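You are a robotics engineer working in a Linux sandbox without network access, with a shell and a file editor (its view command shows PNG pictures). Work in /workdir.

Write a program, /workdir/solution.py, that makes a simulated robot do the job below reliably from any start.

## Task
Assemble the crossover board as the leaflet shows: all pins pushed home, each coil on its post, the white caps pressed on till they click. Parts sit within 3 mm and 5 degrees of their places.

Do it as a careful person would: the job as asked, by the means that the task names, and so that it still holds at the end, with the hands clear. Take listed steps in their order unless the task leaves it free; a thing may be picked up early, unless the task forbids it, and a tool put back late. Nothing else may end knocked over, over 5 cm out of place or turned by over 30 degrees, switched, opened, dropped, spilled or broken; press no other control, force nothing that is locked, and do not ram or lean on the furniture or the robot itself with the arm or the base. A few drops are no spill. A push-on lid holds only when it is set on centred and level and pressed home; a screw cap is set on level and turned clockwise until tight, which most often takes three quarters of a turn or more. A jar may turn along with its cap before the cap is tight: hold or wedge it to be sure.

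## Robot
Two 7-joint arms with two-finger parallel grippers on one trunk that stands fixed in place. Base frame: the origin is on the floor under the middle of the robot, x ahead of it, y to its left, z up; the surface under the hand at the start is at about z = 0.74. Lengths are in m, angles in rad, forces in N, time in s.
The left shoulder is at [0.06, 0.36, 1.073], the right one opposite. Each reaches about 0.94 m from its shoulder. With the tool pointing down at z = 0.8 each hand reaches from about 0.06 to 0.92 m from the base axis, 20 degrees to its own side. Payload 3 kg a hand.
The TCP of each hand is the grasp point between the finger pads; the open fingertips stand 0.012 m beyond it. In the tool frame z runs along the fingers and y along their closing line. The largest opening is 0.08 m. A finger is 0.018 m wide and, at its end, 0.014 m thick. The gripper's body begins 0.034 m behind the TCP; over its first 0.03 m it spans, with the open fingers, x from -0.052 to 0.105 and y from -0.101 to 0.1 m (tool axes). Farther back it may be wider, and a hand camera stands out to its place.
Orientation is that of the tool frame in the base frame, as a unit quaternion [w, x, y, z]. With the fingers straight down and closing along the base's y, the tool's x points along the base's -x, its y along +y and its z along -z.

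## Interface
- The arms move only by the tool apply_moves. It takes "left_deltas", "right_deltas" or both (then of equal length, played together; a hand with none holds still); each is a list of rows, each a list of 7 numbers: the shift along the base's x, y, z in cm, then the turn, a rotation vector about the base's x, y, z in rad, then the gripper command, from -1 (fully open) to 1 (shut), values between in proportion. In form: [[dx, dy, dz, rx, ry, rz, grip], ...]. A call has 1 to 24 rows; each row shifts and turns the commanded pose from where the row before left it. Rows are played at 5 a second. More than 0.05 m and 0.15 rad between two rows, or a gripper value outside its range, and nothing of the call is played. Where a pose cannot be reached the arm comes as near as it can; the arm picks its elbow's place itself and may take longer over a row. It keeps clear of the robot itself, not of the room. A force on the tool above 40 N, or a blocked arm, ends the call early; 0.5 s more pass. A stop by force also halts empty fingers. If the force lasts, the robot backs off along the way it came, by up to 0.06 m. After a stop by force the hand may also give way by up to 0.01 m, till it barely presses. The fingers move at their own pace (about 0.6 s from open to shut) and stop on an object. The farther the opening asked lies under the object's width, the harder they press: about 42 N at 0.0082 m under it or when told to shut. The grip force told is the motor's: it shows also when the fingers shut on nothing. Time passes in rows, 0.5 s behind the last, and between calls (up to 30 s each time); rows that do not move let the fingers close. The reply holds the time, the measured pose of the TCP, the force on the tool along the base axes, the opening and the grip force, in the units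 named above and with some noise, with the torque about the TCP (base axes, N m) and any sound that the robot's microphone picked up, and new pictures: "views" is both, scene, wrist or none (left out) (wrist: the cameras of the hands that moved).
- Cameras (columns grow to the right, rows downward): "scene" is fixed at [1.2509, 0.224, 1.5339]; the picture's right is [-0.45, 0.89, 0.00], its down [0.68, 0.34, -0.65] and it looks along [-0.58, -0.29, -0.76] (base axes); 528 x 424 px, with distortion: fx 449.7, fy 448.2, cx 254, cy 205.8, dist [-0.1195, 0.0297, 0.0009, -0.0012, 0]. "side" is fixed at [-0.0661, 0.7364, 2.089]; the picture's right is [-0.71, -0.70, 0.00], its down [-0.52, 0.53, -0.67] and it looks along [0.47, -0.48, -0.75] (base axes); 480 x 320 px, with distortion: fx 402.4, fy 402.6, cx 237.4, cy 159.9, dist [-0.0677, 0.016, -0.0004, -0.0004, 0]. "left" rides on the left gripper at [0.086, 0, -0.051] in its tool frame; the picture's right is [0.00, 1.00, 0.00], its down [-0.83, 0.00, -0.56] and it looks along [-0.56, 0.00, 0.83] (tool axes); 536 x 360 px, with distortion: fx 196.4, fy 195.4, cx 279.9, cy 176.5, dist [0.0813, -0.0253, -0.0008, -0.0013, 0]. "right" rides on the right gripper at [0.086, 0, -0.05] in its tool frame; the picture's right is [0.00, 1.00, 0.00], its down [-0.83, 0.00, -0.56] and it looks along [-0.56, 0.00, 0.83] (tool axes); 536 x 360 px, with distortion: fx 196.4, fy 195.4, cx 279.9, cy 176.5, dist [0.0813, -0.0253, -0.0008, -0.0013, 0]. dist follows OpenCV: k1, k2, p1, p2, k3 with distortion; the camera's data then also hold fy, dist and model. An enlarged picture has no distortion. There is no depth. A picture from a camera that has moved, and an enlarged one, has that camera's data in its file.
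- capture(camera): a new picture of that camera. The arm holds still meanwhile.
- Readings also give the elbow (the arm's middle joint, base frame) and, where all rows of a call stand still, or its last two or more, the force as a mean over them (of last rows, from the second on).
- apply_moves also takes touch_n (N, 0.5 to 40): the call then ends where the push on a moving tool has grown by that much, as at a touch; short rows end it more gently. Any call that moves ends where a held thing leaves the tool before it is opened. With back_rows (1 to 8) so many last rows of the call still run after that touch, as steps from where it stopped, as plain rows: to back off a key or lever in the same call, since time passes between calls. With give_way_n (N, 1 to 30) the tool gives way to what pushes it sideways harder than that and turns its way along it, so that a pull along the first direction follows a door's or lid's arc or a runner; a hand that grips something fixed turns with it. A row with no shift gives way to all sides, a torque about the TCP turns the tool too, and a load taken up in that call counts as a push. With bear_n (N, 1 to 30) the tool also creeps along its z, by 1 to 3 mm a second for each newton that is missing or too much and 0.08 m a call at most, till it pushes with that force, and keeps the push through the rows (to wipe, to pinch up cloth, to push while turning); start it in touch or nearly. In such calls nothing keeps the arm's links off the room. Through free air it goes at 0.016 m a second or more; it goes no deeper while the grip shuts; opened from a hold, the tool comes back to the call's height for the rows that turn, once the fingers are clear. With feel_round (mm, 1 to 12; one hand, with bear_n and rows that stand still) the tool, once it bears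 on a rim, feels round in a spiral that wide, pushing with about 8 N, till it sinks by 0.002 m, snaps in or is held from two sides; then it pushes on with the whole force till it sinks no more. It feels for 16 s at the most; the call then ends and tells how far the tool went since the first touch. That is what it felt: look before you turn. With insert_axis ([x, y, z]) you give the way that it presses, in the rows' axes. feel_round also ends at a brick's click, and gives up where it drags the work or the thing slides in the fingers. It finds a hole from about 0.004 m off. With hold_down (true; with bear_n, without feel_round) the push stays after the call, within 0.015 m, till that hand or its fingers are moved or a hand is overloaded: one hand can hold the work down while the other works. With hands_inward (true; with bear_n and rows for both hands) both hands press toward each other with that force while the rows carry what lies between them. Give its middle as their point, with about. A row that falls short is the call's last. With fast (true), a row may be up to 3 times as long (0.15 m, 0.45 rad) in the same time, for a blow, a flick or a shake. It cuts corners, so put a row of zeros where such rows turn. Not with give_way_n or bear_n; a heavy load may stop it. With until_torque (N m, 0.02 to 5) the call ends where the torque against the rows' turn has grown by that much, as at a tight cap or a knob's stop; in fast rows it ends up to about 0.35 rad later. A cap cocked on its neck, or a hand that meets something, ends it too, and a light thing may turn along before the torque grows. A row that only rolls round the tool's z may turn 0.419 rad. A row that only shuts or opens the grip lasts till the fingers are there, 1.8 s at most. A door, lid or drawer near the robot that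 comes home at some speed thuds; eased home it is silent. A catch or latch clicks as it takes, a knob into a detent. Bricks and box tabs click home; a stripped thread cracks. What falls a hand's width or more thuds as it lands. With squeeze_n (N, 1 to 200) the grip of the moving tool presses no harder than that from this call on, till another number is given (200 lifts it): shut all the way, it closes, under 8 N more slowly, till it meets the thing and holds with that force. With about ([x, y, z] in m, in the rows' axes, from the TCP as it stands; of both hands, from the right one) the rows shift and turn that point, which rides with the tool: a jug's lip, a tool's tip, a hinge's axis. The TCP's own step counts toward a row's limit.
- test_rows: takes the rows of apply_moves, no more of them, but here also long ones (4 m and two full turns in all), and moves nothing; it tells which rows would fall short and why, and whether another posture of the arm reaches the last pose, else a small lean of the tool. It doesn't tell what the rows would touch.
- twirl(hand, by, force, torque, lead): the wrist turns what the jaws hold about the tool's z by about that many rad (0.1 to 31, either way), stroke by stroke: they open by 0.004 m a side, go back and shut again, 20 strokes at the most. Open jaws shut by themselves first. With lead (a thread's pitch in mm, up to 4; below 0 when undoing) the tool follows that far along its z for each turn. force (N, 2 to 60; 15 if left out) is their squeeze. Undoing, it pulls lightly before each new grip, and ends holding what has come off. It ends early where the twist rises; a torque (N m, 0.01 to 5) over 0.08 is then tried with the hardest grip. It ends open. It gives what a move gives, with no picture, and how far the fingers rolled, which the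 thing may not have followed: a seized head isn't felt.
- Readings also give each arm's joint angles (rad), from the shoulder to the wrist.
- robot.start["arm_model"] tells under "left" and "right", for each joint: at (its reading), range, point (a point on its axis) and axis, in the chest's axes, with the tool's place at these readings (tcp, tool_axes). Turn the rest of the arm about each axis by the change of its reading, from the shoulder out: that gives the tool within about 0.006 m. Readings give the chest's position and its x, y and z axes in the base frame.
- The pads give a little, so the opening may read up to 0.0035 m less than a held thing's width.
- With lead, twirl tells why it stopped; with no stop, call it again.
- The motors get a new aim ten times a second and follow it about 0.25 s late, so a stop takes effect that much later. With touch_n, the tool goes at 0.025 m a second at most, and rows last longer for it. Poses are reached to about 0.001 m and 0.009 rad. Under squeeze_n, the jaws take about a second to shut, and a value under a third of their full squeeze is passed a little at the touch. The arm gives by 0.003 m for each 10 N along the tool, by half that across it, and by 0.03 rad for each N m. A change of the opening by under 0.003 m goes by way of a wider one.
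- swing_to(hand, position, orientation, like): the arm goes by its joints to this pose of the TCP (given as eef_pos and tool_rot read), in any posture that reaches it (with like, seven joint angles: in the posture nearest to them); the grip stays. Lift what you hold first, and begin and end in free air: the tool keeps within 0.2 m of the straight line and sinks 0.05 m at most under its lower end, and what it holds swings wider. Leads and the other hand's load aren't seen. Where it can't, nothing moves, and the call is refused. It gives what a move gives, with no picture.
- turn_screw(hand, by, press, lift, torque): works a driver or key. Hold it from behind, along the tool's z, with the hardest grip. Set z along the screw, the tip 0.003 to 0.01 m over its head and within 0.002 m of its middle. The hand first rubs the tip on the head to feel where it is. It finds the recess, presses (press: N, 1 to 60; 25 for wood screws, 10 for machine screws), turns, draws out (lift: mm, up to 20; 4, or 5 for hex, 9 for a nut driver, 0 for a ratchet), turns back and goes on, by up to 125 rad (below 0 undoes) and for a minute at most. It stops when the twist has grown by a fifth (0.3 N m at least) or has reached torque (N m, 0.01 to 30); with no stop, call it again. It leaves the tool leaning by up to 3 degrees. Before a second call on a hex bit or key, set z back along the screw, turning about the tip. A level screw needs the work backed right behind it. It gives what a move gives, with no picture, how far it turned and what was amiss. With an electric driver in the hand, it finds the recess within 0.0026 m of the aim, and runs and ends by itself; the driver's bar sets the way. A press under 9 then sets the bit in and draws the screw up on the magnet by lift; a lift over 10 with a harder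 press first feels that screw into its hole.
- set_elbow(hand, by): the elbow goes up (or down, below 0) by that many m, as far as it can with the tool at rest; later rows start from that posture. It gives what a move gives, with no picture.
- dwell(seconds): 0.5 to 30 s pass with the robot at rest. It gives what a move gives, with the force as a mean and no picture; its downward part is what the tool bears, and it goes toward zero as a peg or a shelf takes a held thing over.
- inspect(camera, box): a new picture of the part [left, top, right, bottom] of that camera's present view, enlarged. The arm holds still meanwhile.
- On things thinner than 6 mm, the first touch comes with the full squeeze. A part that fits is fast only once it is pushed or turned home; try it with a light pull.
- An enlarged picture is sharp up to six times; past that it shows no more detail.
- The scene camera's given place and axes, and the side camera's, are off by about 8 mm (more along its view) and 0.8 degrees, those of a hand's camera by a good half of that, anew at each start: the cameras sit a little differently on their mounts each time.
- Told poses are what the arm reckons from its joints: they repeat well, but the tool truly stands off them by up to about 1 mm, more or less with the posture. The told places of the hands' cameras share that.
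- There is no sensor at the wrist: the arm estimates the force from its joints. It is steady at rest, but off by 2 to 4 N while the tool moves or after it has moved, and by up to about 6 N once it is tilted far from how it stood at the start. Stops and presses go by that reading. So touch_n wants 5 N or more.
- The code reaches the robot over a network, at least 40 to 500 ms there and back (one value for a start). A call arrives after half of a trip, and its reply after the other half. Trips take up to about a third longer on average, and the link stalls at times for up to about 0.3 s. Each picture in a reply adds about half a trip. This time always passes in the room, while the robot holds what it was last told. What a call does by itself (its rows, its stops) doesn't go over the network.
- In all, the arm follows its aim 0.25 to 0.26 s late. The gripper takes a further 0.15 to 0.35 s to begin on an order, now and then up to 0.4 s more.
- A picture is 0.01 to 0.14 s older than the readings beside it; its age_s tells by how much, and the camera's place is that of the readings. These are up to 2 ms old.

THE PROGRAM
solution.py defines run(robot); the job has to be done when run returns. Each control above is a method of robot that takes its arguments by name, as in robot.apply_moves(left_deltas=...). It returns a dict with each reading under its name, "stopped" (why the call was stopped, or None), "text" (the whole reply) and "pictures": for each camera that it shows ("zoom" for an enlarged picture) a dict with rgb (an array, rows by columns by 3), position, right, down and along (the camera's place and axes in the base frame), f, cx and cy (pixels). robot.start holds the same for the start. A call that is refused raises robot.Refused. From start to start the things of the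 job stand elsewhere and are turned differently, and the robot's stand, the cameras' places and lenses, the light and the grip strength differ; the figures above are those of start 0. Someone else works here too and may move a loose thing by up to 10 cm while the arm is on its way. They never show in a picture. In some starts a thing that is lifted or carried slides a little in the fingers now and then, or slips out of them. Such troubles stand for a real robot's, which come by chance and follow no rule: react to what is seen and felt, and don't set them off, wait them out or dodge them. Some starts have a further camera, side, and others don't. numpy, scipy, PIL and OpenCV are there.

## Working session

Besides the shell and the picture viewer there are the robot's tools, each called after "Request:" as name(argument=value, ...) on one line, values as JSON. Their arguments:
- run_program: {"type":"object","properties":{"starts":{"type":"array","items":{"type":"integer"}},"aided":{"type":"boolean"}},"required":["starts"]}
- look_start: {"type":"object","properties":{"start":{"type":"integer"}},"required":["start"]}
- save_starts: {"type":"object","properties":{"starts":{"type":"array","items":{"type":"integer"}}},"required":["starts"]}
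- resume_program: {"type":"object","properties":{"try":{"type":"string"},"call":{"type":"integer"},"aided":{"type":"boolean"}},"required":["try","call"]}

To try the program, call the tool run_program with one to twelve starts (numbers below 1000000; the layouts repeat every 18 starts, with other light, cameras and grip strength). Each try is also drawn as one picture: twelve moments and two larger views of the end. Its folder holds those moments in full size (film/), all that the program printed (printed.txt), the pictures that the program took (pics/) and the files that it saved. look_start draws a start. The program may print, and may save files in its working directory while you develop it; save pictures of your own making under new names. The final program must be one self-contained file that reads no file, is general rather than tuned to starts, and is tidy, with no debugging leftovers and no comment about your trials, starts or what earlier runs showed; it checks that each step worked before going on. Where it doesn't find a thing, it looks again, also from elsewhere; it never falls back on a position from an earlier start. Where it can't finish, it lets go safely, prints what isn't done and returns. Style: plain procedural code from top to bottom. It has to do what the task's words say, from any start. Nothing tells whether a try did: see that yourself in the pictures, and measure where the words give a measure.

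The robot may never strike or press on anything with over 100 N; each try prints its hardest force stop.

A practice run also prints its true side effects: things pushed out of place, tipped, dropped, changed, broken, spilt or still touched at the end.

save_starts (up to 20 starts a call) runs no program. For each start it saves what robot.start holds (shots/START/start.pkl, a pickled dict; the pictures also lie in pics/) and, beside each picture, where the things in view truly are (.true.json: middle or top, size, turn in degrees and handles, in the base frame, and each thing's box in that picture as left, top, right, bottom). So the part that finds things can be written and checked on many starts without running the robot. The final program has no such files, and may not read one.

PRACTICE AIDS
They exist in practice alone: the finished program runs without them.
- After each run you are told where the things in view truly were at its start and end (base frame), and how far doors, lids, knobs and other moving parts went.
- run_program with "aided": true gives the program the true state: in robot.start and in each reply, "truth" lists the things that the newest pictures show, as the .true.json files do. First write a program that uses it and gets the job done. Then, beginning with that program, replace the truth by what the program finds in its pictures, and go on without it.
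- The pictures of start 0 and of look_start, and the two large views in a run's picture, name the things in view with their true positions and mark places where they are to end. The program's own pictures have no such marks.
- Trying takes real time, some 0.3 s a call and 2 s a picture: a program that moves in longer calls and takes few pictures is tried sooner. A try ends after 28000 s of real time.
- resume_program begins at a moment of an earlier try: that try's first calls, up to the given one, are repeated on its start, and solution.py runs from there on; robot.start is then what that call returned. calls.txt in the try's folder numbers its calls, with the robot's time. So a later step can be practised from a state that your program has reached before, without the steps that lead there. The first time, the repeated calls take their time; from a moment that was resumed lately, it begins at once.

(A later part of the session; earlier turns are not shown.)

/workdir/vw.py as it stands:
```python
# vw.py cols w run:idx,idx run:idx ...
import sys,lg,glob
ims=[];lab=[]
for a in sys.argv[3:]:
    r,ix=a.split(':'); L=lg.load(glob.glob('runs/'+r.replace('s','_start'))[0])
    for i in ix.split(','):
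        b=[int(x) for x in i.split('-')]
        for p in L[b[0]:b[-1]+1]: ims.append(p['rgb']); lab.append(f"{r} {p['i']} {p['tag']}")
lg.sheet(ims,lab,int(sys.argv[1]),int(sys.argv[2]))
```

Request:
run_program(starts=[210,211,212,213,214,215,216,217,200,202], aided=true)

```text
start 210: the program ran to its end; ended at 493 s after 360 calls; force stops 0; side effects: none; picture: runs/016_start210/film.png
truly, at the start (base frame, m): large coil middle [0.814, 0.265, 0.751], turned -125.0 degrees; small coil middle [0.689, 0.337, 0.751], turned -79.0 degrees; medium coil middle [0.709, 0.226, 0.751], turned -90.0 degrees; white resistor middle [0.654, -0.236, 0.76], turned -90.0 degrees; green resistor middle [0.704, -0.312, 0.76], turned -90.0 degrees; white resistor middle [0.654, -0.312, 0.76], turned -90.0 degrees; red capacitor middle [0.804, -0.236, 0.768], turned -90.0 degrees; yellow capacitor middle [0.704, -0.236, 0.765], turned -90.0 degrees; blue capacitor middle [0.804, -0.312, 0.769], turned -90.0 degrees; yellow capacitor middle [0.754, -0.312, 0.765], turned -90.0 degrees; orange connector middle [0.754, -0.236, 0.761], turned -90.0 degrees; coil cap middle [0.594, 0.104, 0.746], turned -86.0 degrees; coil cap middle [0.648, 0.26, 0.746], turned -92.0 degrees; coil cap middle [0.648, 0.187, 0.746], turned -118.0 degrees; kitting block middle [0.729, -0.274, 0.748], turned -90.0 degrees; crossover board middle [0.745, -0.005, 0.764], turned -90.0 degrees
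truly, at the end (base frame, m): large coil middle [0.814, 0.265, 0.751], turned -125.0 degrees; small coil middle [0.689, 0.337, 0.751], turned -79.0 degrees; medium coil middle [0.709, 0.226, 0.751], turned -90.0 degrees; white resistor middle [0.737, -0.095, 0.758], turned -90.0 degrees; green resistor middle [0.737, -0.005, 0.758], turned -90.0 degrees; white resistor middle [0.737, 0.085, 0.758], turned -90.0 degrees; red capacitor middle [0.719, -0.042, 0.771], turned -76.0 degrees; yellow capacitor middle [0.691, 0.04, 0.762], turned -90.0 degrees; blue capacitor middle [0.691, -0.002, 0.766], turned -90.0 degrees; yellow capacitor middle [0.691, -0.047, 0.762], turned 90.0 degrees; orange connector middle [0.691, -0.101, 0.759], turned -90.0 degrees; coil cap middle [0.594, 0.104, 0.746], turned -86.0 degrees; coil cap middle [0.648, 0.26, 0.746], turned -92.0 degrees; coil cap middle [0.648, 0.187, 0.746], turned -118.0 degrees; kitting block middle [0.726, -0.274, 0.748], turned -89.0 degrees
Stopped: there is no way to grip the red capacitor where it is. Not done: C1, medium coil, small coil, large coil, cap on the medium coil, cap on the small coil, cap on the large coil.

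start 211: the program ran to its end; ended at 356 s after 223 calls; force stops 0; side effects: none; picture: runs/016_start211/film.png
truly, at the start (base frame, m): large coil middle [0.823, 0.251, 0.751], turned -89.0 degrees; small coil middle [0.741, 0.328, 0.751], turned -63.0 degrees; medium coil middle [0.613, 0.147, 0.751], turned -124.0 degrees; white resistor middle [0.699, -0.275, 0.76], turned -91.0 degrees; green resistor middle [0.748, -0.351, 0.76], turned -91.0 degrees; white resistor middle [0.698, -0.351, 0.76], turned -91.0 degrees; red capacitor middle [0.849, -0.277, 0.768], turned -91.0 degrees; yellow capacitor middle [0.749, -0.275, 0.765], turned -91.0 degrees; blue capacitor middle [0.848, -0.353, 0.769], turned -91.0 degrees; yellow capacitor middle [0.798, -0.352, 0.765], turned -91.0 degrees; orange connector middle [0.799, -0.276, 0.761], turned -91.0 degrees; coil cap middle [0.682, 0.177, 0.746], turned -69.0 degrees; coil cap middle [0.72, 0.23, 0.746], turned -95.0 degrees; coil cap middle [0.668, 0.247, 0.746], turned -85.0 degrees; kitting block middle [0.773, -0.314, 0.748], turned -91.0 degrees; crossover board middle [0.745, -0.005, 0.764], turned -90.0 degrees
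truly, at the end (base frame, m): large coil middle [0.823, 0.251, 0.751], turned -89.0 degrees; small coil middle [0.741, 0.328, 0.751], turned -63.0 degrees; medium coil middle [0.613, 0.147, 0.751], turned -124.0 degrees; white resistor middle [0.736, 0.085, 0.757], turned -90.0 degrees; green resistor middle [0.736, -0.005, 0.758], turned -90.0 degrees; white resistor middle [0.709, -0.142, 0.764], turned -90.0 degrees; red capacitor middle [0.849, -0.277, 0.768], turned -91.0 degrees; yellow capacitor middle [0.749, -0.275, 0.765], turned -91.0 degrees; blue capacitor middle [0.847, -0.353, 0.769], turned -91.0 degrees; yellow capacitor middle [0.797, -0.352, 0.765], turned -91.0 degrees; orange connector middle [0.799, -0.276, 0.761], turned -91.0 degrees; coil cap middle [0.682, 0.177, 0.746], turned -69.0 degrees; coil cap middle [0.72, 0.23, 0.746], turned -95.0 degrees; coil cap middle [0.668, 0.247, 0.746], turned -85.0 degrees; kitting block middle [0.773, -0.314, 0.748], turned -91.0 degrees
Stopped: no white resistor was found. Not done: R3, C2, C4, J1, C3, C1, medium coil, small coil, large coil, cap on the medium coil, cap on the small coil, cap on the large coil.

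start 212: the program ran to its end; ended at 1010 s after 691 calls; force stops 0; side effects: none; picture: runs/016_start212/film.png
truly, at the start (base frame, m): large coil middle [0.838, 0.214, 0.751], turned -82.0 degrees; small coil middle [0.723, 0.283, 0.751], turned -81.0 degrees; medium coil middle [0.595, 0.135, 0.751], turned -91.0 degrees; white resistor middle [0.717, -0.213, 0.76], turned -112.0 degrees; green resistor middle [0.734, -0.302, 0.76], turned -112.0 degrees; white resistor middle [0.688, -0.283, 0.76], turned -112.0 degrees; red capacitor middle [0.856, -0.27, 0.768], turned -112.0 degrees; yellow capacitor middle [0.763, -0.232, 0.765], turned -112.0 degrees; blue capacitor middle [0.827, -0.34, 0.769], turned -112.0 degrees; yellow capacitor middle [0.781, -0.321, 0.765], turned -112.0 degrees; orange connector middle [0.809, -0.251, 0.761], turned -112.0 degrees; coil cap middle [0.626, 0.188, 0.746], turned -70.0 degrees; coil cap middle [0.609, 0.276, 0.746], turned -68.0 degrees; coil cap middle [0.671, 0.373, 0.746], turned -109.0 degrees; kitting block middle [0.772, -0.276, 0.748], turned -112.0 degrees; crossover board middle [0.745, -0.005, 0.764], turned -90.0 degrees
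truly, at the end (base frame, m): large coil middle [0.791, 0.086, 0.764], turned -164.0 degrees; small coil middle [0.791, -0.004, 0.764], turned -43.0 degrees; medium coil middle [0.791, -0.095, 0.764], turned -158.0 degrees; white resistor middle [0.737, -0.095, 0.758], turned 90.0 degrees; green resistor middle [0.736, -0.005, 0.758], turned -90.0 degrees; white resistor middle [0.736, 0.085, 0.758], turned 90.0 degrees; red capacitor middle [0.69, 0.093, 0.766], turned -90.0 degrees; yellow capacitor middle [0.69, 0.041, 0.762], turned -90.0 degrees; blue capacitor middle [0.69, -0.002, 0.766], turned -90.0 degrees; yellow capacitor middle [0.69, -0.046, 0.763], turned -90.0 degrees; orange connector middle [0.691, -0.101, 0.759], turned -90.0 degrees; coil cap middle [0.791, -0.005, 0.782], turned -48.0 degrees; coil cap middle [0.792, -0.095, 0.782], turned -39.0 degrees; coil cap middle [0.791, 0.085, 0.782], turned -99.0 degrees; kitting block middle [0.772, -0.276, 0.748], turned -112.0 degrees

start 213: the program ran to its end; ended at 1003 s after 742 calls; force stops 0; side effects: none; picture: runs/016_start213/film.png
truly, at the start (base frame, m): large coil middle [0.853, 0.207, 0.751], turned -120.0 degrees; small coil middle [0.781, 0.349, 0.751], turned -56.0 degrees; medium coil middle [0.589, 0.084, 0.751], turned -64.0 degrees; white resistor middle [0.653, -0.265, 0.76], turned -98.0 degrees; green resistor middle [0.693, -0.347, 0.76], turned -98.0 degrees; white resistor middle [0.643, -0.34, 0.76], turned -98.0 degrees; red capacitor middle [0.802, -0.285, 0.768], turned -98.0 degrees; yellow capacitor middle [0.703, -0.272, 0.765], turned -98.0 degrees; blue capacitor middle [0.792, -0.36, 0.769], turned -98.0 degrees; yellow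 capacitor middle [0.742, -0.354, 0.765], turned -98.0 degrees; orange connector middle [0.752, -0.278, 0.761], turned -98.0 degrees; coil cap middle [0.684, 0.247, 0.746], turned -97.0 degrees; coil cap middle [0.594, 0.266, 0.746], turned -56.0 degrees; coil cap middle [0.753, 0.291, 0.746], turned -58.0 degrees; kitting block middle [0.722, -0.313, 0.748], turned -98.0 degrees; crossover board middle [0.745, -0.005, 0.764], turned -90.0 degrees
truly, at the end (base frame, m): large coil middle [0.791, 0.086, 0.764], turned -112.0 degrees; small coil middle [0.791, -0.004, 0.764], turned -33.0 degrees; medium coil middle [0.791, -0.094, 0.764], turned -153.0 degrees; white resistor middle [0.737, -0.094, 0.758], turned -90.0 degrees; green resistor middle [0.737, -0.004, 0.758], turned -90.0 degrees; white resistor middle [0.736, 0.085, 0.758], turned -90.0 degrees; red capacitor middle [0.69, 0.093, 0.766], turned -90.0 degrees; yellow capacitor middle [0.691, 0.042, 0.762], turned -90.0 degrees; blue capacitor middle [0.691, -0.002, 0.767], turned 90.0 degrees; yellow capacitor middle [0.691, -0.045, 0.762], turned -90.0 degrees; orange connector middle [0.691, -0.1, 0.759], turned -90.0 degrees; coil cap middle [0.792, -0.004, 0.782], turned -89.0 degrees; coil cap middle [0.792, -0.094, 0.782], turned -32.0 degrees; coil cap middle [0.791, 0.086, 0.782], turned -65.0 degrees; kitting block middle [0.722, -0.313, 0.748], turned -98.0 degrees

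start 214: the program ran to its end; ended at 285 s after 209 calls; force stops 0; side effects: none; picture: runs/016_start214/film.png
truly, at the start (base frame, m): large coil middle [0.859, 0.2, 0.751], turned -94.0 degrees; small coil middle [0.723, 0.343, 0.751], turned -62.0 degrees; medium coil middle [0.713, 0.193, 0.751], turned -91.0 degrees; white resistor middle [0.648, -0.263, 0.76], turned -95.0 degrees; green resistor middle [0.691, -0.343, 0.76], turned -95.0 degrees; white resistor middle [0.641, -0.339, 0.76], turned -95.0 degrees; red capacitor middle [0.797, -0.276, 0.768], turned -95.0 degrees; yellow capacitor middle [0.698, -0.268, 0.765], turned -95.0 degrees; blue capacitor middle [0.791, -0.352, 0.769], turned -95.0 degrees; yellow capacitor middle [0.741, -0.348, 0.765], turned -95.0 degrees; orange connector middle [0.748, -0.272, 0.761], turned -95.0 degrees; coil cap middle [0.56, 0.212, 0.746], turned -121.0 degrees; coil cap middle [0.606, 0.258, 0.746], turned -85.0 degrees; coil cap middle [0.619, 0.302, 0.746], turned -129.0 degrees; crossover board middle [0.745, -0.005, 0.764], turned -90.0 degrees; kitting block middle [0.719, -0.308, 0.748], turned -95.0 degrees
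truly, at the end (base frame, m): large coil middle [0.859, 0.2, 0.751], turned -94.0 degrees; small coil middle [0.723, 0.343, 0.751], turned -62.0 degrees; medium coil middle [0.713, 0.193, 0.751], turned -91.0 degrees; white resistor middle [0.648, -0.263, 0.76], turned -95.0 degrees; green resistor middle [0.74, -0.114, 0.758], turned -92.0 degrees; white resistor middle [0.737, 0.085, 0.758], turned -90.0 degrees; red capacitor middle [0.797, -0.276, 0.768], turned -95.0 degrees; yellow capacitor middle [0.698, -0.268, 0.765], turned -95.0 degrees; blue capacitor middle [0.791, -0.352, 0.769], turned -95.0 degrees; yellow capacitor middle [0.741, -0.348, 0.765], turned -95.0 degrees; orange connector middle [0.748, -0.272, 0.761], turned -95.0 degrees; coil cap middle [0.56, 0.212, 0.746], turned -121.0 degrees; coil cap middle [0.606, 0.258, 0.746], turned -85.0 degrees; coil cap middle [0.619, 0.302, 0.746], turned -129.0 degrees; kitting block middle [0.719, -0.308, 0.748], turned -95.0 degrees
Stopped: no green resistor was found. Not done: R2, R3, C2, C4, J1, C3, C1, medium coil, small coil, large coil, cap on the medium coil, cap on the small coil, cap on the large coil.

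start 215: the program ran to its end; ended at 1076 s after 761 calls; force stops 0; side effects: none; picture: runs/016_start215/film.png
truly, at the start (base frame, m): large coil middle [0.869, 0.187, 0.751], turned -84.0 degrees; small coil middle [0.734, 0.35, 0.751], turned -96.0 degrees; medium coil middle [0.776, 0.206, 0.751], turned -84.0 degrees; white resistor middle [0.605, -0.313, 0.76], turned -66.0 degrees; green resistor middle [0.681, -0.363, 0.76], turned -66.0 degrees; white resistor middle [0.636, -0.383, 0.76], turned -66.0 degrees; red capacitor middle [0.743, -0.253, 0.768], turned -66.0 degrees; yellow capacitor middle [0.651, -0.293, 0.765], turned -66.0 degrees; blue capacitor middle [0.773, -0.323, 0.769], turned -66.0 degrees; yellow capacitor middle [0.727, -0.343, 0.765], turned -66.0 degrees; orange connector middle [0.697, -0.273, 0.761], turned -66.0 degrees; coil cap middle [0.706, 0.222, 0.746], turned -94.0 degrees; coil cap middle [0.559, 0.264, 0.746], turned -71.0 degrees; coil cap middle [0.551, 0.326, 0.746], turned -90.0 degrees; kitting block middle [0.689, -0.318, 0.748], turned -66.0 degrees; crossover board middle [0.745, -0.005, 0.764], turned -90.0 degrees
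truly, at the end (base frame, m): large coil middle [0.869, 0.187, 0.751], turned -84.0 degrees; small coil middle [0.734, 0.35, 0.751], turned -96.0 degrees; medium coil middle [0.776, 0.206, 0.751], turned -84.0 degrees; white resistor middle [0.736, 0.085, 0.758], turned -90.0 degrees; green resistor middle [0.736, -0.005, 0.758], turned -90.0 degrees; white resistor middle [0.737, -0.095, 0.758], turned -90.0 degrees; red capacitor middle [0.742, -0.254, 0.768], turned -66.0 degrees; yellow capacitor middle [0.69, 0.041, 0.762], turned -90.0 degrees; blue capacitor middle [0.772, -0.323, 0.769], turned -66.0 degrees; yellow capacitor middle [0.691, -0.046, 0.762], turned -90.0 degrees; orange connector middle [0.608, -0.028, 0.747], turned 107.0 degrees; coil cap middle [0.706, 0.222, 0.746], turned -94.0 degrees; coil cap middle [0.559, 0.264, 0.746], turned -71.0 degrees; coil cap middle [0.551, 0.326, 0.746], turned -90.0 degrees; kitting block middle [0.688, -0.319, 0.748], turned -66.0 degrees
Stopped: the orange connector would not go home. Not done: J1, C3, C1, medium coil, small coil, large coil, cap on the medium coil, cap on the small coil, cap on the large coil.

start 216: the program ran to its end; ended at 199 s after 153 calls; force stops 0; side effects: none; picture: runs/016_start216/film.png
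truly, at the start (base frame, m): large coil middle [0.831, 0.256, 0.751], turned -77.0 degrees; small coil middle [0.746, 0.33, 0.751], turned -83.0 degrees; medium coil middle [0.741, 0.218, 0.751], turned -68.0 degrees; white resistor middle [0.721, -0.272, 0.76], turned -92.0 degrees; green resistor middle [0.768, -0.35, 0.76], turned -92.0 degrees; white resistor middle [0.718, -0.348, 0.76], turned -92.0 degrees; red capacitor middle [0.871, -0.278, 0.768], turned -92.0 degrees; yellow capacitor middle [0.771, -0.274, 0.765], turned -92.0 degrees; blue capacitor middle [0.868, -0.354, 0.769], turned -92.0 degrees; yellow capacitor middle [0.818, -0.352, 0.765], turned -92.0 degrees; orange connector middle [0.821, -0.276, 0.761], turned -92.0 degrees; coil cap middle [0.587, 0.205, 0.746], turned -94.0 degrees; coil cap middle [0.632, 0.242, 0.746], turned -91.0 degrees; coil cap middle [0.623, 0.294, 0.746], turned -69.0 degrees; kitting block middle [0.795, -0.313, 0.748], turned -92.0 degrees; crossover board middle [0.745, -0.005, 0.764], turned -90.0 degrees
truly, at the end (base frame, m): large coil middle [0.831, 0.256, 0.751], turned -77.0 degrees; small coil middle [0.746, 0.33, 0.751], turned -83.0 degrees; medium coil middle [0.741, 0.218, 0.751], turned -68.0 degrees; white resistor middle [0.711, -0.194, 0.745], turned -91.0 degrees; green resistor middle [0.737, -0.005, 0.758], turned -90.0 degrees; white resistor middle [0.737, 0.085, 0.757], turned -90.0 degrees; red capacitor middle [0.871, -0.278, 0.768], turned -92.0 degrees; yellow capacitor middle [0.771, -0.274, 0.765], turned -92.0 degrees; blue capacitor middle [0.868, -0.354, 0.769], turned -92.0 degrees; yellow capacitor middle [0.818, -0.352, 0.765], turned -92.0 degrees; orange connector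 middle [0.821, -0.276, 0.761], turned -92.0 degrees; coil cap middle [0.587, 0.205, 0.746], turned -94.0 degrees; coil cap middle [0.632, 0.242, 0.746], turned -91.0 degrees; coil cap middle [0.623, 0.294, 0.746], turned -69.0 degrees; kitting block middle [0.795, -0.313, 0.748], turned -92.0 degrees
Stopped: there is no way to grip the white resistor where it is. Not done: R3, C2, C4, J1, C3, C1, medium coil, small coil, large coil, cap on the medium coil, cap on the small coil, cap on the large coil.

start 217: the program ran to its end; ended at 1488 s after 938 calls; force stops 0; side effects: none; picture: runs/016_start217/film.png
truly, at the start (base frame, m): large coil middle [0.88, 0.195, 0.751], turned -99.0 degrees; small coil middle [0.837, 0.28, 0.751], turned -68.0 degrees; medium coil middle [0.744, 0.221, 0.751], turned -120.0 degrees; white resistor middle [0.644, -0.275, 0.76], turned -82.0 degrees; green resistor middle [0.705, -0.343, 0.76], turned -82.0 degrees; white resistor middle [0.655, -0.35, 0.76], turned -82.0 degrees; red capacitor middle [0.793, -0.253, 0.768], turned -82.0 degrees; yellow capacitor middle [0.694, -0.268, 0.765], turned -82.0 degrees; blue capacitor middle [0.804, -0.329, 0.769], turned -82.0 degrees; yellow capacitor middle [0.754, -0.336, 0.765], turned -82.0 degrees; orange connector middle [0.743, -0.261, 0.761], turned -82.0 degrees; coil cap middle [0.599, 0.123, 0.746], turned -68.0 degrees; coil cap middle [0.751, 0.327, 0.746], turned -71.0 degrees; coil cap middle [0.596, 0.212, 0.746], turned -88.0 degrees; crossover board middle [0.745, -0.005, 0.764], turned -90.0 degrees; kitting block middle [0.724, -0.302, 0.748], turned -82.0 degrees
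truly, at the end (base frame, m): large coil middle [0.792, 0.086, 0.764], turned -122.0 degrees; small coil middle [0.791, -0.005, 0.764], turned -61.0 degrees; medium coil middle [0.793, -0.095, 0.764], turned 83.0 degrees; white resistor middle [0.737, 0.085, 0.758], turned -90.0 degrees; green resistor middle [0.737, -0.005, 0.758], turned -90.0 degrees; white resistor middle [0.737, -0.095, 0.757], turned -90.0 degrees; red capacitor middle [0.691, 0.093, 0.766], turned -90.0 degrees; yellow capacitor middle [0.691, 0.041, 0.762], turned -90.0 degrees; blue capacitor middle [0.691, -0.002, 0.767], turned -90.0 degrees; yellow capacitor middle [0.691, -0.046, 0.762], turned -90.0 degrees; orange connector middle [0.691, -0.101, 0.759], turned 90.0 degrees; coil cap middle [0.599, 0.123, 0.746], turned -68.0 degrees; coil cap middle [0.751, 0.327, 0.746], turned -71.0 degrees; coil cap middle [0.714, 0.018, 0.759], turned -91.0 degrees; kitting block middle [0.724, -0.303, 0.748], turned -82.0 degrees
Stopped: there is no way to grip the cap where it is. Not done: cap on the medium coil, cap on the small coil, cap on the large coil.

start 200: the program ran to its end; ended at 429 s after 265 calls; force stops 0; side effects: none; picture: runs/016_start200/film.png
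truly, at the start (base frame, m): large coil middle [0.837, 0.192, 0.751], turned -92.0 degrees; small coil middle [0.789, 0.291, 0.751], turned -83.0 degrees; medium coil middle [0.716, 0.201, 0.751], turned -81.0 degrees; white resistor middle [0.617, -0.243, 0.76], turned -112.0 degrees; green resistor middle [0.634, -0.332, 0.76], turned -112.0 degrees; white resistor middle [0.588, -0.313, 0.76], turned -112.0 degrees; red capacitor middle [0.756, -0.299, 0.768], turned -112.0 degrees; yellow capacitor middle [0.663, -0.261, 0.765], turned -112.0 degrees; blue capacitor middle [0.727, -0.369, 0.769], turned -112.0 degrees; yellow capacitor middle [0.681, -0.351, 0.765], turned -112.0 degrees; orange connector middle [0.709, -0.28, 0.761], turned -112.0 degrees; coil cap middle [0.557, 0.204, 0.746], turned -98.0 degrees; coil cap middle [0.61, 0.227, 0.746], turned -111.0 degrees; coil cap middle [0.658, 0.215, 0.746], turned -124.0 degrees; kitting block middle [0.672, -0.306, 0.748], turned -112.0 degrees; crossover board middle [0.745, -0.005, 0.764], turned -90.0 degrees
truly, at the end (base frame, m): large coil middle [0.837, 0.192, 0.751], turned -92.0 degrees; small coil middle [0.789, 0.291, 0.751], turned -83.0 degrees; medium coil middle [0.716, 0.201, 0.751], turned -81.0 degrees; white resistor middle [0.703, -0.117, 0.758], turned -93.0 degrees; green resistor middle [0.737, -0.005, 0.758], turned -90.0 degrees; white resistor middle [0.737, 0.085, 0.758], turned -90.0 degrees; red capacitor middle [0.756, -0.299, 0.768], turned -112.0 degrees; yellow capacitor middle [0.663, -0.261, 0.765], turned -112.0 degrees; blue capacitor middle [0.727, -0.369, 0.769], turned -112.0 degrees; yellow capacitor middle [0.681, -0.351, 0.765], turned -112.0 degrees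; orange connector middle [0.709, -0.28, 0.761], turned -112.0 degrees; coil cap middle [0.557, 0.204, 0.746], turned -98.0 degrees; coil cap middle [0.61, 0.227, 0.746], turned -111.0 degrees; coil cap middle [0.658, 0.215, 0.746], turned -124.0 degrees; kitting block middle [0.672, -0.306, 0.748], turned -112.0 degrees
Stopped: no white resistor was found. Not done: R3, C2, C4, J1, C3, C1, medium coil, small coil, large coil, cap on the medium coil, cap on the small coil, cap on the large coil.

start 202: the program ran to its end; ended at 613 s after 380 calls; force stops 0; side effects: none; picture: runs/016_start202/film.png
truly, at the start (base frame, m): large coil middle [0.824, 0.218, 0.751], turned -118.0 degrees; small coil middle [0.804, 0.323, 0.751], turned -80.0 degrees; medium coil middle [0.59, 0.119, 0.751], turned -120.0 degrees; white resistor middle [0.686, -0.285, 0.76], turned -74.0 degrees; green resistor middle [0.755, -0.344, 0.76], turned -74.0 degrees; white resistor middle [0.707, -0.358, 0.76], turned -74.0 degrees; red capacitor middle [0.83, -0.243, 0.768], turned -74.0 degrees; yellow capacitor middle [0.734, -0.271, 0.765], turned -74.0 degrees; blue capacitor middle [0.851, -0.317, 0.769], turned -74.0 degrees; yellow capacitor middle [0.803, -0.33, 0.765], turned -74.0 degrees; orange connector middle [0.782, -0.257, 0.761], turned -74.0 degrees; coil cap middle [0.743, 0.246, 0.746], turned -53.0 degrees; coil cap middle [0.674, 0.251, 0.746], turned -60.0 degrees; coil cap middle [0.691, 0.19, 0.746], turned -60.0 degrees; kitting block middle [0.768, -0.301, 0.748], turned -74.0 degrees; crossover board middle [0.745, -0.005, 0.764], turned -90.0 degrees
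truly, at the end (base frame, m): large coil middle [0.824, 0.218, 0.751], turned -118.0 degrees; small coil middle [0.804, 0.323, 0.751], turned -80.0 degrees; medium coil middle [0.59, 0.119, 0.751], turned -120.0 degrees; white resistor middle [0.737, 0.085, 0.758], turned -90.0 degrees; green resistor middle [0.737, -0.005, 0.758], turned -90.0 degrees; white resistor middle [0.737, -0.096, 0.758], turned -90.0 degrees; red capacitor middle [0.826, -0.175, 0.751], turned -82.0 degrees; yellow capacitor middle [0.691, 0.041, 0.762], turned -90.0 degrees; blue capacitor middle [0.691, -0.003, 0.767], turned -90.0 degrees; yellow capacitor middle [0.691, -0.046, 0.763], turned -90.0 degrees; orange connector middle [0.691, -0.101, 0.759], turned -90.0 degrees; coil cap middle [0.743, 0.246, 0.746], turned -53.0 degrees; coil cap middle [0.674, 0.251, 0.746], turned -60.0 degrees; coil cap middle [0.691, 0.19, 0.746], turned -60.0 degrees; kitting block middle [0.767, -0.301, 0.748], turned -74.0 degrees
Stopped: there is no way to grip the red capacitor where it is. Not done: C1, medium coil, small coil, large coil, cap on the medium coil, cap on the small coil, cap on the large coil.
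```

```bash
cd /workdir; python3 sm.py 16 700; for d in runs/0{07,08,09,12,13,16}_*; do f=$d/trace.txt; [ -f $f ] || f=$d/printed.txt; grep -H "left the tool" $f | grep -v STOP | sed 's/[a-z]* joints allow[^|]*//;s/the commanded pose.*//' | cut -c1-200; done | head -40
```

```text
200 END 429.2 2 R1:felt [-0.2 0.2 0.5] + R2:felt [0.1 0.4 0.3] + R3:DROP R3:exam p23 0.23 z1. R3:exam p27 0.24 z-1. R3:exam p31 0.23 z0. R3:exam p36 0.25 z1. R3:exam p41 0.23 z0.
202 END 613.1 7 C2:DROP C2:exam p26 0.99 z0.68 C2:plan2 C2:felt [ 0.4 0.6 -0.9] + C3:slid-22(q0.82) C3:exam p49 0.80 z1. C3:plan2 C1:DROP C1:exam p57 0.96 z0.
210 END 492.9 7 C4:DROP C4:exam p29 0.94 z-0. C4:plan2 C4:felt [-0.4 -1.1 0.1]  C4:exam p35 0.95 z1. C4:plan3 C4:felt [ 0.1 0.2 -0.7] + C3:felt [0.2 0. 0.4] + C1:LOST C1:exam p49 0.90 z1. C1:plan2 C1:DROP C1:exam p54 0.98 z0.79
211 END 355.9 2 R1:DROP R1:exam p17 0.98 z1. R1:plan2 R1:felt [ 0.3 0.6 -0.3] + R3:exam p30 0.35 z1.
212 END 1009.4 14 R1:DROP R1:exam p17 0.90 z-0. R1:plan2 R1:exam p23 1.00 z1. R1:plan3 R1:felt [-0.1 0.9 0.4] + R3:DROP R3:exam p34 0.88 z-1. R3:plan2 R3:exam p40 0.97 z-0. R3:plan3 R3:exam p46 0.99 z1. R3:plan4 R3:felt [0.4 0.4 0.1] + C2:felt [ 0.2 0.4 -0.4] + C4:felt [-0.1 1. 0.8] + J1:felt [ 0.3 0.4 -0.5] + C3:felt [ 0.4 0.8 -0.1] + C1:felt [-0.2 0.1 -0.1] + small:near q0.56 p71 cap-medium:DROP cap-medium:exam p81 1.00 z1. cap-medium:plan2
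213 END 1003.1 14 R1:felt [-0.6 0.5 -0.9] + C2:felt [ 0. 0.4 -0.1] + C4:DROP C4:exam p29 0.94 z-0. C4:plan2 C4:slid4(q1.0) C4:exam p35 0.92 z1. C4:plan3 C4:felt [ 0.1 0.6 -0. ] + C3:DROP C3:exam p46 0.83 z-0.01 C3:plan2 C3:exam p52 0.94 z0. C3:plan3 C3:slid3(q1.0) C3:exam p58 0.78 z1. C3:plan4 C3:felt [-1. -0.8 0.3] + C1:felt [ 0.1 0.7 -0.4] + medium:DROP medium:exam p69 0.79 z0.01 medium:plan2 medium:near q0.63 p72 medium:exam p75 0.77 z0. medium:plan3 medium:exam p81 0.97 z1. medium:plan4
214 END 284.7 1 R1:felt [-0. 0.7 -0.5] + R2:DROP
215 END 1075.9 5 C4:slid-4(q0.9) C4:felt [-0. 0.1 -0.2] + J1:DROP J1:exam p32 0.81 z0. J1:plan2 J1:exam p38 0.90 z-0. J1:plan3 J1:exam p44 0.87 z-1. J1:plan4 J1:slid4(q0.82) J1:exam p50 0.90 z0. J1:plan5 J1:LOST J1:exam p55 0.93 z0. J1:plan6 J1:felt [-1.8 -0.8 -0.6]  J1:exam p61 0.91 z-1. J1:plan7 J1:exam p67 0.91 z0. J1:plan8 J1:exam p73 0.90 z-1. J1:plan9 J1:exam p79 0.96 z-0. J1:plan10 J1:exam p83 0.96 z-0. J1:plan11 J1:exam p87 0.96 z-0. J1:plan12 J1:exam p91 0.91 z-0. J1:plan13 J1:exam p95 0.95 z-0. J1:plan14
216 END 198.6 2 R1:felt [-0.2 0.2 -0.5] + R3:DROP R3:exam p23 0.92 z-0.
217 END 1488.3 11 R1:felt [0.2 1.3 0.3] + R2:DROP R2:exam p20 0.78 z1. R2:plan2 R2:felt [0.1 0. 0.9] + R3:felt [-0. 1. -0.1] + C2:felt [ 0. 0.5 -0.3] + C4:felt [ 0.9 1. -0.6] + J1:exam p37 0.85 z0. J1:plan2 J1:exam p46 0.84 z0. J1:plan3 J1:LOST J1:exam p51 0.91 z0. J1:plan4 J1:exam p57 0.91 z-0. J1:plan5 J1:slid4(q0.86) J1:felt [-0.9 -1.5 2. ]  J1:exam p63 0.87 z1. J1:plan6 J1:DROP J1:exam p68 0.93 z0. TR J1:plan7 J1:slid-20(q0.72) J1:exam p79 0.96 z0. J1:plan8 J1:exam p85 0.92 z-0. J1:plan9 J1:exam p91 0.95 z0. J1:plan10 J1:slid-3(q0.98) J1:exam p100 0.93 z0. J1:plan11 J1:felt [ 0.7 -0.1 2.7]  J1:exam p107 0.88 z1. J1:plan12 C3:felt [0.8 0.4 0.1] + C1:felt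 [ 0.8 -0.1 -0.1] + cap-medium:DROP cap-medium:exam p
runs/009_start100/trace.txt:   . 129 t=178.8 w=289 l [0.7099, 0.0931, 0.8245] F=[-0.6, -1.7, 0.0] gap=0.0 stopped in row 10 (left hand): the held thing left the tool; 
runs/009_start101/trace.txt:   . 116 t=164.0 w=264 l [0.7094, 0.2098, 0.8255] F=[0.1, 1.2, -0.3] gap=0.0 stopped in row 8 (left hand): the held thing left the tool; 
runs/009_start103/trace.txt:   . 58 t=72.2 w=129 r [0.7491, -0.2753, 0.8248] F=[1.8, -1.1, 1.0] gap=0.0 stopped in row 5 (right hand): the held thing left the tool; 
runs/009_start106/trace.txt:   . 115 t=150.6 w=252 r [0.744, -0.2035, 0.8244] F=[-1.3, -0.2, 0.4] gap=0.0 stopped in row 8 (right hand): the held thing left the tool; 
runs/009_start106/trace.txt:   . 131 t=174.8 w=287 l [0.7136, 0.2443, 0.8244] F=[0.9, 1.3, -0.7] gap=0.0 stopped in row 9 (left hand): the held thing left the tool; 
runs/009_start108/trace.txt:   . 133 t=187.2 w=300 l [0.7412, 0.218, 0.825] F=[0.6, -1.7, 1.3] gap=0.0 stopped in row 8 (left hand): the held thing left the tool; 
runs/012_start0/trace.txt:   . 148 t=234.2 w=349 r n=14  [0.7589, -0.1382, 0.8418] F=[-2.5, 1.4, -0.7] gap=0.0 | stopped in row 10 (right hand): the held thing left the tool; 
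runs/012_start12/trace.txt:   . 413 t=952.3 w=1248 r n=18 {'touch_n': 8} [0.6004, -0.0299, 0.7838] F=[-1.9, 0.8, -0.6] gap=0.0 | stopped in row 14 (right hand): the held thing left the tool; 
runs/013_start202/trace.txt:   . 90 t=170.6 w=233 r n=6  [0.7335, -0.2689, 0.8355] F=[1.5, 2.3, -0.9] gap=0.0 | stopped in row 6 (right hand): the held thing left the tool; 
runs/013_start202/trace.txt:   . 217 t=408.0 w=509 r n=5  [0.7492, -0.2691, 0.8318] F=[2.7, 0.8, -1.5] gap=0.0 | hardest press of base, trunk or arm so far: 104 N | stops so far: 19 | stopped in row 5
runs/016_start210/trace.txt:   . 313 t=422.2 w=532 r n=6  [0.8007, -0.2346, 0.8435] F=[-0.2, -1.8, -1.1] gap=0.0 elb=-0.33 q6=0.96 stopped in row 6 (right hand): the held thing left the tool; 
runs/016_start215/trace.txt:   . 351 t=512.5 w=596 r n=6  [0.6078, -0.0261, 0.8278] F=[2.1, 0.7, -0.7] gap=0.0 elb=-0.19 q6=1.71 stopped in row 6 (right hand): the held thing left the tool; 
runs/016_start215/trace.txt:   . 496 t=713.6 w=805 r n=12 {'touch_n': 8} [0.644, -0.2932, 0.7975] F=[0.6, 1.0, -2.3] gap=0.0 elb=-0.45 q6=-0.56 stopped in row 10 (right hand): the held thing left the 
runs/016_start217/trace.txt:   . 318 t=496.1 w=573 r n=1  [0.6813, -0.2642, 0.8362] F=[0.4, 1.6, 2.0] gap=0.0 elb=-0.31 q6=0.38 stopped in row 1 (right hand): the held thing left the tool; 
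```

```bash
cd /workdir; for s in 200 211 214 216 217 202 210; do echo == $s; grep -v '^   \.' runs/016_start$s/trace.txt | tail -n 5 | cut -c1-220; done; python3 vw.py 4 400 016s200:22,26 016s211:25,30 016s214:19,20 016s216:22,23 016s202:56,57 016s210:53,54
```

```text
== 200
[253] seen p47 medium 0.717 0.200 q1.00; cap 0.658 0.214 q1.00; cap 0.610 0.226 q1.00; cap 0.557 0.203 q1.00
[256] seen p48 
[259] seen p49 medium 0.716 0.200 q1.00; small  0.789 0.290 q0.96; large  0.836 0.191 q0.89
[262] seen p50 small  0.788 0.290 q1.00
[265] END 429.2 2
== 211
[211] seen p37 medium 0.615 0.147 q1.00; cap 0.682 0.177 q1.00; small  0.742 0.329 q0.99; cap 0.669 0.247 q0.96; cap 0.720 0.230 q0.93
[214] seen p38 small  0.742 0.328 q1.00
[217] seen p39 large  0.825 0.252 q1.00; cap 0.722 0.230 q1.00; small  0.742 0.329 q0.98
[220] seen p40 small  0.742 0.328 q1.00
[223] END 355.9 2
== 214
[197] seen p35 medium 0.714 0.195 q1.00; cap 0.620 0.304 q1.00; cap 0.607 0.259 q1.00; cap 0.561 0.213 q1.00
[200] seen p36 small  0.725 0.346 q1.00; cap 0.621 0.304 q1.00
[203] seen p37 medium 0.714 0.194 q1.00; large  0.859 0.203 q0.61?
[206] seen p38 small  0.725 0.345 q1.00
[209] END 284.7 1
== 216
[130] DROP R3 [ 0.729 -0.195  0.829]
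[138] seen p22 orange 0.823 -0.275 q0.92; yellow 0.772 -0.272 q0.80; white  0.710 -0.194 q0.62?
[150] ends white resistor [0.019 0.252] [1.57 1.57]
[150] examined p23 white resistor [ 0.7086 -0.1939  0.745 ] z [-1.  0. -0.] x [0. 1. 0.] q0.92 err=[1.1 0.1 0. ] true yaw -91.0 tilt 90
[153] END 198.6 2
== 217
[904] DROP cap on the medium coil [0.726 0.009 0.82 ]
[914] seen p132 cap 0.719 0.014 q1.00?; cap 0.727 0.086 q0.48?; cap 0.675 -0.004 q0.48?; cap 0.675 0.117 q0.46?; cap 0.728 -0.006 q0.40?
[935] ends cap [0.14  0.447] [0.   3.14]
[935] examined p136 cap [0.7139 0.0165 0.7598] z [ 0.  0. -1.] x [-0.93  0.36  0.  ] q0.84 err=[-0.1 -1.5  0.8] true yaw -91.0 tilt 180
[938] END 1488.3 11
== 202
[358] DROP C1 [ 0.802 -0.178  0.84 ]
[366] seen p56 red ca 0.826 -0.173 q0.67?
[377] ends red capacitor [0.336 0.005] [1.57 1.57]
[377] examined p57 red capacitor [ 0.8286 -0.1729  0.7516] z [0.99 0.13 0.  ] x [-0.13  0.99  0.  ] q0.96 err=[-0.9  1.7  0.6] true yaw -82.0 tilt 90
[380] END 613.1 7
== 210
[337] DROP C1 [ 0.736 -0.044  0.851]
[345] seen p53 red ca 0.719 -0.039 q0.42?
[357] ends red capacitor [0.14  0.049] [0.66 2.48]
[357] examined p54 red capacitor [ 0.7166 -0.0422  0.7743] z [-0.57 -0.23  0.79] x [-0.26  0.96  0.09] q0.98 err=[-0.4  0.6  0.5] true yaw -76.0 tilt 38
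[360] END 492.9 7
```

View /workdir/pics/m.png

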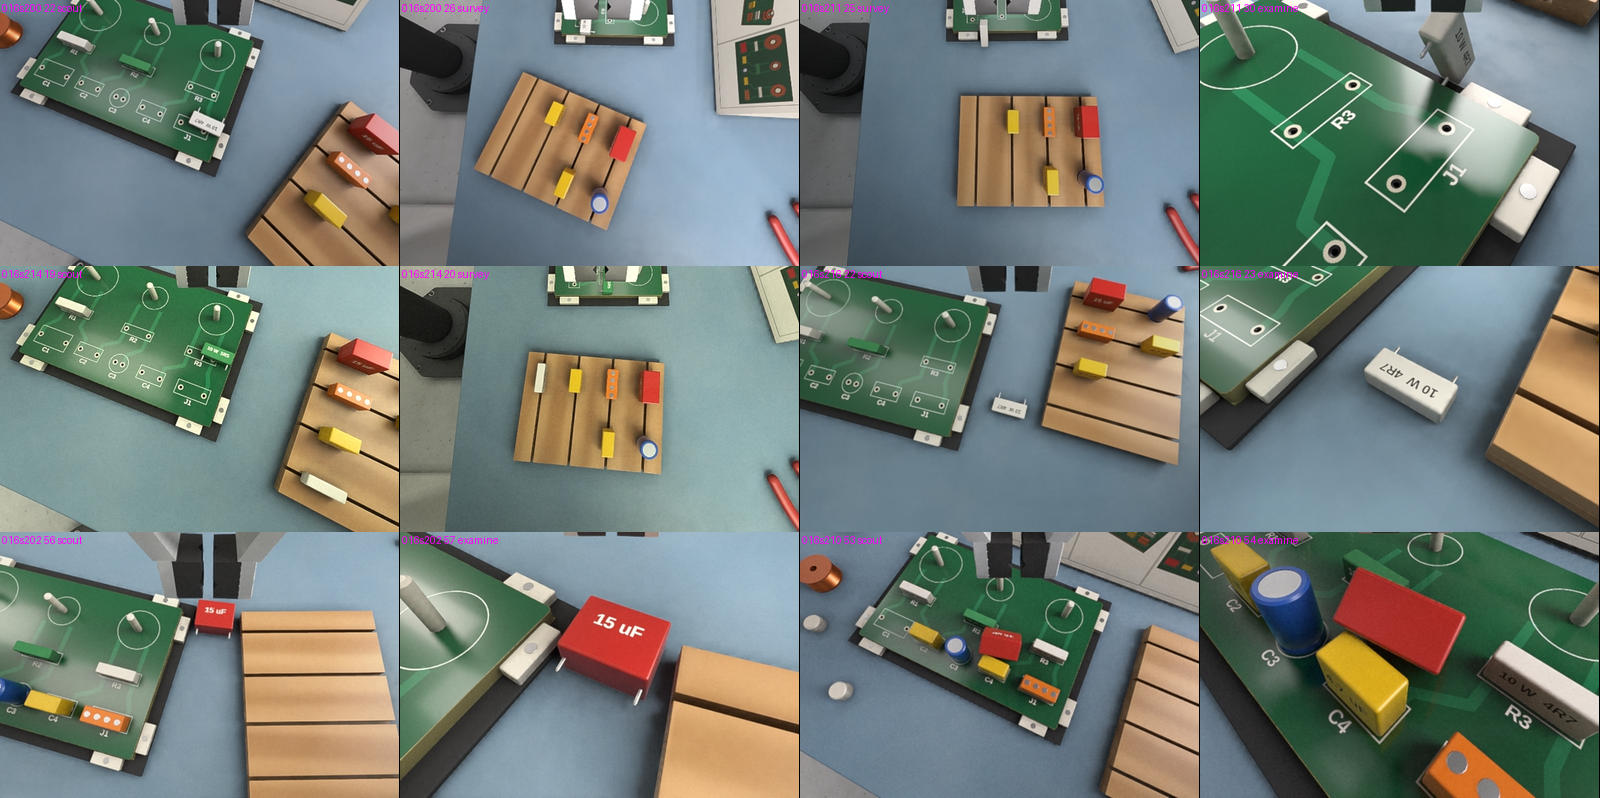

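```bash
cd /workdir; grep -v '^   \.' runs/016_start215/trace.txt | sed -n '/STEP J1/,$p' | grep -v "\] seen\|\] block" | sed 's/orange connector//;s/  */ /g' | cut -c1-170 | head -75; echo; grep -v '^   \.' runs/016_start211/trace.txt | sed -n '/STEP R3/,$p' | head -8 | cut -c1-170;  sed -n '/STEP R3/,$p' runs/016_start211/trace.txt | sed -n 9,18p | cut -c1-200; pip list 2>/dev/null | head -20
```

```text
[182] STEP J1
[187] plan right [ 0.696 -0.271 0.774] tw1.85 lean-0 roll0 -> [ 0.691 -0.1 0.772] tw1.18 lean-0 roll0 tilt0 [0.9]
[191] near p30 [ 1.2 -0.7 0. ] -0.2deg q1.00 err=[0.1 1.2 1.3] true yaw -66.0 tilt 0
[196] DROP J1 [ 0.693 -0.144 0.834]
[215] ends [0.215 0.012] [1.57 1.57]
[215] examined p32 [ 0.6673 -0.1794 0.7482] z [0.76 0.65 0. ] x [-0.65 0.76 0. ] q0.81 err=[-0.4 1.3 1.2] true yaw 130.0 tilt 90
[216] plan right [ 0.658 -0.187 0.756] tw0.43 lean3 roll0 -> [ 0.612 -0.029 0.756] tw2.65 lean3 roll0 tilt90 [2.0]
[219] near p35 [ 0.1 -0.2 0. ] -0.2deg q0.96 err=[-0.3 1.1 1.2] true yaw 130.0 tilt 90
[225] hold p36 [ 0. 0.1 -0.4] 0.0deg q0.99 gap0.0393 err=[-1.9 0.8 0.4] true yaw -87.0 tilt 90
[228] touch 0.3 False
[246] ends [0.054 0.211] [1.57 1.57]
[246] examined p38 [ 0.6007 -0.0297 0.7482] z [-1. -0.06 -0. ] x [-0.06 1. 0. ] q0.90 err=[0.2 1.5 1.2] true yaw -87.0 tilt 90
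[247] plan right [ 0.595 -0.03 0.758] tw2.65 lean-51 roll-0 -> [ 0.69 -0.273 0.775] tw0.28 lean28 roll0 tilt11 [3.5]
[258] near p41 [-0.3 -0. 0. ] -0.1deg q1.00 err=[-0. 1.5 1.2] true yaw -87.0 tilt 90
[278] hold p42 [ 0. -0.2 1.1] 0.0deg q0.97 gap0.0394 err=[-0.6 0.8 1.8] true yaw 114.0 tilt 12
[280] touch 1.0 False
[299] ends [0.14 0.196] [0. 3.14]
[299] examined p44 [ 0.6968 -0.2699 0.7658] z [ 0. 0. -1.] x [-0.4 0.92 0. ] q0.87 err=[-0.2 1.1 8.3] true yaw 114.0 tilt 0
[300] plan right [ 0.686 -0.275 0.774] tw0.28 lean33 roll0 -> [ 0.603 -0.029 0.766] tw-0.25 lean-28 roll0 tilt119 [4.0]
[307] near p47 [1.1 0.7 0. ] 0.2deg q1.00 err=[0.9 1.8 8.3] true yaw 114.0 tilt 0
[320] hold p48 [-0. -0.6 3.8] 0.0deg q0.82 gap0.0393 err=[5.6 1.8 5.9] true yaw 107.0 tilt 61
[322] touch 2.1 False
[339] ends [0.197 0.009] [1.57 1.57]
[339] examined p50 [ 0.6019 -0.0282 0.7482] z [0.96 0.29 0. ] x [-0.29 0.96 0. ] q0.90 err=[-0.4 0.8 1.2] true yaw 107.0 tilt 90
[340] plan right [ 0.608 -0.026 0.758] tw-0.25 lean-36 roll0 -> [ 0.644 -0.293 0.775] tw0.30 lean43 roll-0 tilt11 [3.2]
[348] near p53 [ 0.9 -0.1 0. ] -0.3deg q0.91 err=[0.4 0.7 1.2] true yaw 107.0 tilt 90
[351] STOP stopped in row 6 (right hand): the held thing left the tool; the commanded pose is now the measured one
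[369] ends [0.209 0.009] [1.57 1.57]
[369] examined p55 [ 0.5831 -0.0369 0.7482] z [0.94 0.34 0. ] x [-0.34 0.94 0. ] q0.93 err=[-0.2 0.9 1.2] true yaw 109.0 tilt 90
[370] plan right [ 0.597 -0.032 0.758] tw-0.21 lean-39 roll0 -> [ 0.691 -0.272 0.784] tw0.27 lean40 roll0 tilt11 [4.8]
[378] near p58 [ 0.8 -0. 0. ] -0.6deg q1.00 err=[0.7 0.8 1.2] true yaw 109.0 tilt 90
[397] hold p59 [-0. -0.6 -0.1] 0.0deg q0.89 gap0.0389 err=[-0.3 0.7 1.6] true yaw 114.0 tilt 12
[399] touch 6.4 False
[400] felt [-1.8 -0.8 -0.6] False
[424] ends [0.14 0.186] [0. 3.14]
[424] examined p61 [ 0.6956 -0.2702 0.7658] z [-0. -0. -1.] x [ 0.41 -0.91 0. ] q0.91 err=[0.6 0.8 8.3] true yaw 114.0 tilt 0
[425] plan right [ 0.685 -0.275 0.774] tw0.28 lean33 roll0 -> [ 0.603 -0.029 0.766] tw-0.25 lean-28 roll-0 tilt119 [4.0]
[435] near p64 [1.5 0.8 0. ] 0.7deg q1.00 err=[2.1 1.6 8.3] true yaw 114.0 tilt 0
[448] hold p65 [-0. -0.2 1.6] 0.0deg q0.99 gap0.0393 err=[6.3 2.4 3.7] true yaw 107.0 tilt 61
[451] touch -0.1 False
[467] ends [0.216 0.01 ] [1.57 1.57]
[467] examined p67 [ 0.6016 -0.0288 0.7482] z [0.96 0.29 0. ] x [-0.29 0.96 0. ] q0.91 err=[-0.7 1.2 1.2] true yaw 107.0 tilt 90
[468] plan right [ 0.607 -0.027 0.758] tw-0.25 lean-36 roll0 -> [ 0.644 -0.293 0.775] tw0.30 lean43 roll0 tilt11 [3.2]
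[476] near p70 [ 0.7 -0.3 0. ] -0.4deg q0.96 err=[-0.1 0.8 1.2] true yaw 107.0 tilt 90
[495] hold p71 [ 0. -0.1 -0.2] 0.0deg q0.91 gap0.0393 err=[0.2 0.9 0.8] true yaw 113.0 tilt 11
[496] touch 22.5 False
[522] ends [0.14 0.386] [0. 3.14]
[522] examined p73 [ 0.6841 -0.2624 0.7658] z [ 0. 0. -1.] x [-0.98 0.19 0. ] q0.90 err=[0.1 1.6 1.3] true yaw 169.0 tilt 180
[523] plan right [ 0.682 -0.274 0.774] tw1.24 lean33 roll-0 -> [ 0.603 -0.029 0.766] tw-0.25 lean-28 roll0 tilt119 [4.0]
[528] near p76 [0.5 0.6 0. ] -0.1deg q0.98 err=[0.6 2.2 1.3] true yaw 169.0 tilt 180
[543] hold p77 [-0. -0.5 1.5] 0.0deg q0.96 gap0.0393 err=[-0.5 0.4 1.3] true yaw 107.0 tilt 119
[548] touch 1.1 False
[564] ends [0.031 0.219] [1.57 1.57]
[564] examined p79 [ 0.6046 -0.0281 0.7482] z [-0.96 -0.29 -0. ] x [-0.29 0.96 0. ] q0.96 err=[-0. 1. 1.2] true yaw 107.0 tilt 90
[565] plan right [ 0.599 -0.03 0.758] tw2.89 lean-51 roll-0 -> [ 0.69 -0.273 0.775] tw0.28 lean28 roll0 tilt11 [3.6]
[604] ends [0.028 0.21 ] [1.57 1.57]
[604] examined p83 [ 0.6047 -0.0279 0.7482] z [-0.96 -0.29 -0. ] x [-0.29 0.96 0. ] q0.96 err=[0.1 1.1 1.2] true yaw 107.0 tilt 90
[605] plan right [ 0.599 -0.03 0.758] tw2.89 lean-51 roll-0 -> [ 0.69 -0.273 0.775] tw0.28 lean28 roll0 tilt11 [3.6]
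[647] ends [0.029 0.216] [1.57 1.57]
[647] examined p87 [ 0.6046 -0.028 0.7482] z [-0.96 -0.29 -0. ] x [-0.29 0.96 0. ] q0.96 err=[-0.1 1. 1.2] true yaw 107.0 tilt 90
[648] plan right [ 0.599 -0.03 0.758] tw2.89 lean-51 roll-0 -> [ 0.69 -0.273 0.775] tw0.28 lean28 roll0 tilt11 [3.6]
[689] ends [0.027 0.216] [1.57 1.57]
[689] examined p91 [ 0.6046 -0.028 0.7482] z [-0.96 -0.29 -0. ] x [-0.29 0.96 0. ] q0.91 err=[-0. 1. 1.2] true yaw 107.0 tilt 90
[690] plan right [ 0.599 -0.03 0.758] tw2.89 lean-51 roll-0 -> [ 0.69 -0.273 0.775] tw0.28 lean28 roll-0 tilt11 [3.6]
[731] ends [0.026 0.221] [1.57 1.57]
[731] examined p95 [ 0.6046 -0.0281 0.7482] z [-0.96 -0.3 -0. ] x [-0.3 0.96 0. ] q0.95 err=[-0. 0.9 1.2] true yaw 107.0 tilt 90
[732] plan right [ 0.599 -0.03 0.758] tw2.89 lean-51 roll-0 -> [ 0.69 -0.273 0.775] tw0.28 lean28 roll-0 tilt11 [3.6]
[761] END 1075.9 5

[141] STEP R3
[145] block [ 0.772  -0.3125] 89.5 1.9
[145] seen p25 yellow 0.748 -0.275 q1.00; red ca 0.847 -0.276 q1.00; blue c 0.847 -0.353 q1.00; yellow 0.796 -0.351 q0.97; orange 0.799 -0.276 q0.91
[151] seen p26 
[161] block [0.9411 0.0318] -152.6 106.9
[161] seen p27 large  0.824 0.252 q1.00; medium 0.614 0.147 q1.00; cap 0.683 0.176 q1.00; cap 0.721 0.230 q1.00; cap 0.669 0.247 q1.00; small  0.742 0.329 q0.98
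[171] seen p28 
[179] seen p29 white  0.711 -0.117 q0.34?
   . 147 t=225.4 w=263 r n=2  [0.7118, -0.128, 0.9652] F=[-2.6, 0.9, -0.5] gap=0.0044 elb=-0.25 q6=1.47 
   . 148 t=226.6 w=264 r n=2  [0.7035, -0.0835, 0.9528] F=[0.6, 0.3, -1.3] gap=0.0044 elb=-0.23 q6=1.54 
   . 149 t=227.9 w=265 r n=2  [0.695, -0.0398, 0.9408] F=[-1.1, -1.3, -0.2] gap=0.0044 elb=-0.22 q6=1.57 
   . 150 t=229.3 w=266 r n=3  [0.6908, -0.0167, 0.9347] F=[-0.9, -1.1, -0.9] gap=0.0044 elb=-0.21 q6=1.58 
   . 151 w=267 picture 26 scout
[151] seen p26 
   . 152 t=233.4 w=271 r n=4  [0.6426, -0.1001, 0.9451] F=[-0.3, -1.2, -0.7] gap=0.0799 elb=-0.26 q6=1.25 
   . 153 t=235.0 w=273 r n=4  [0.5769, -0.2111, 0.9594] F=[-0.4, 0.5, -1.0] gap=0.0799 elb=-0.32 q6=0.99 
   . 154 t=236.8 w=275 r n=5  [0.4963, -0.351, 0.9766] F=[-0.2, 2.1, -1.3] gap=0.0799 elb=-0.37 q6=0.81 
   . 155 t=238.2 w=276 r n=3  [0.4803, -0.3783, 0.9796] F=[-2.8, 0.7, 1.5] gap=0.0799 elb=-0.39 q6=0.80 
```

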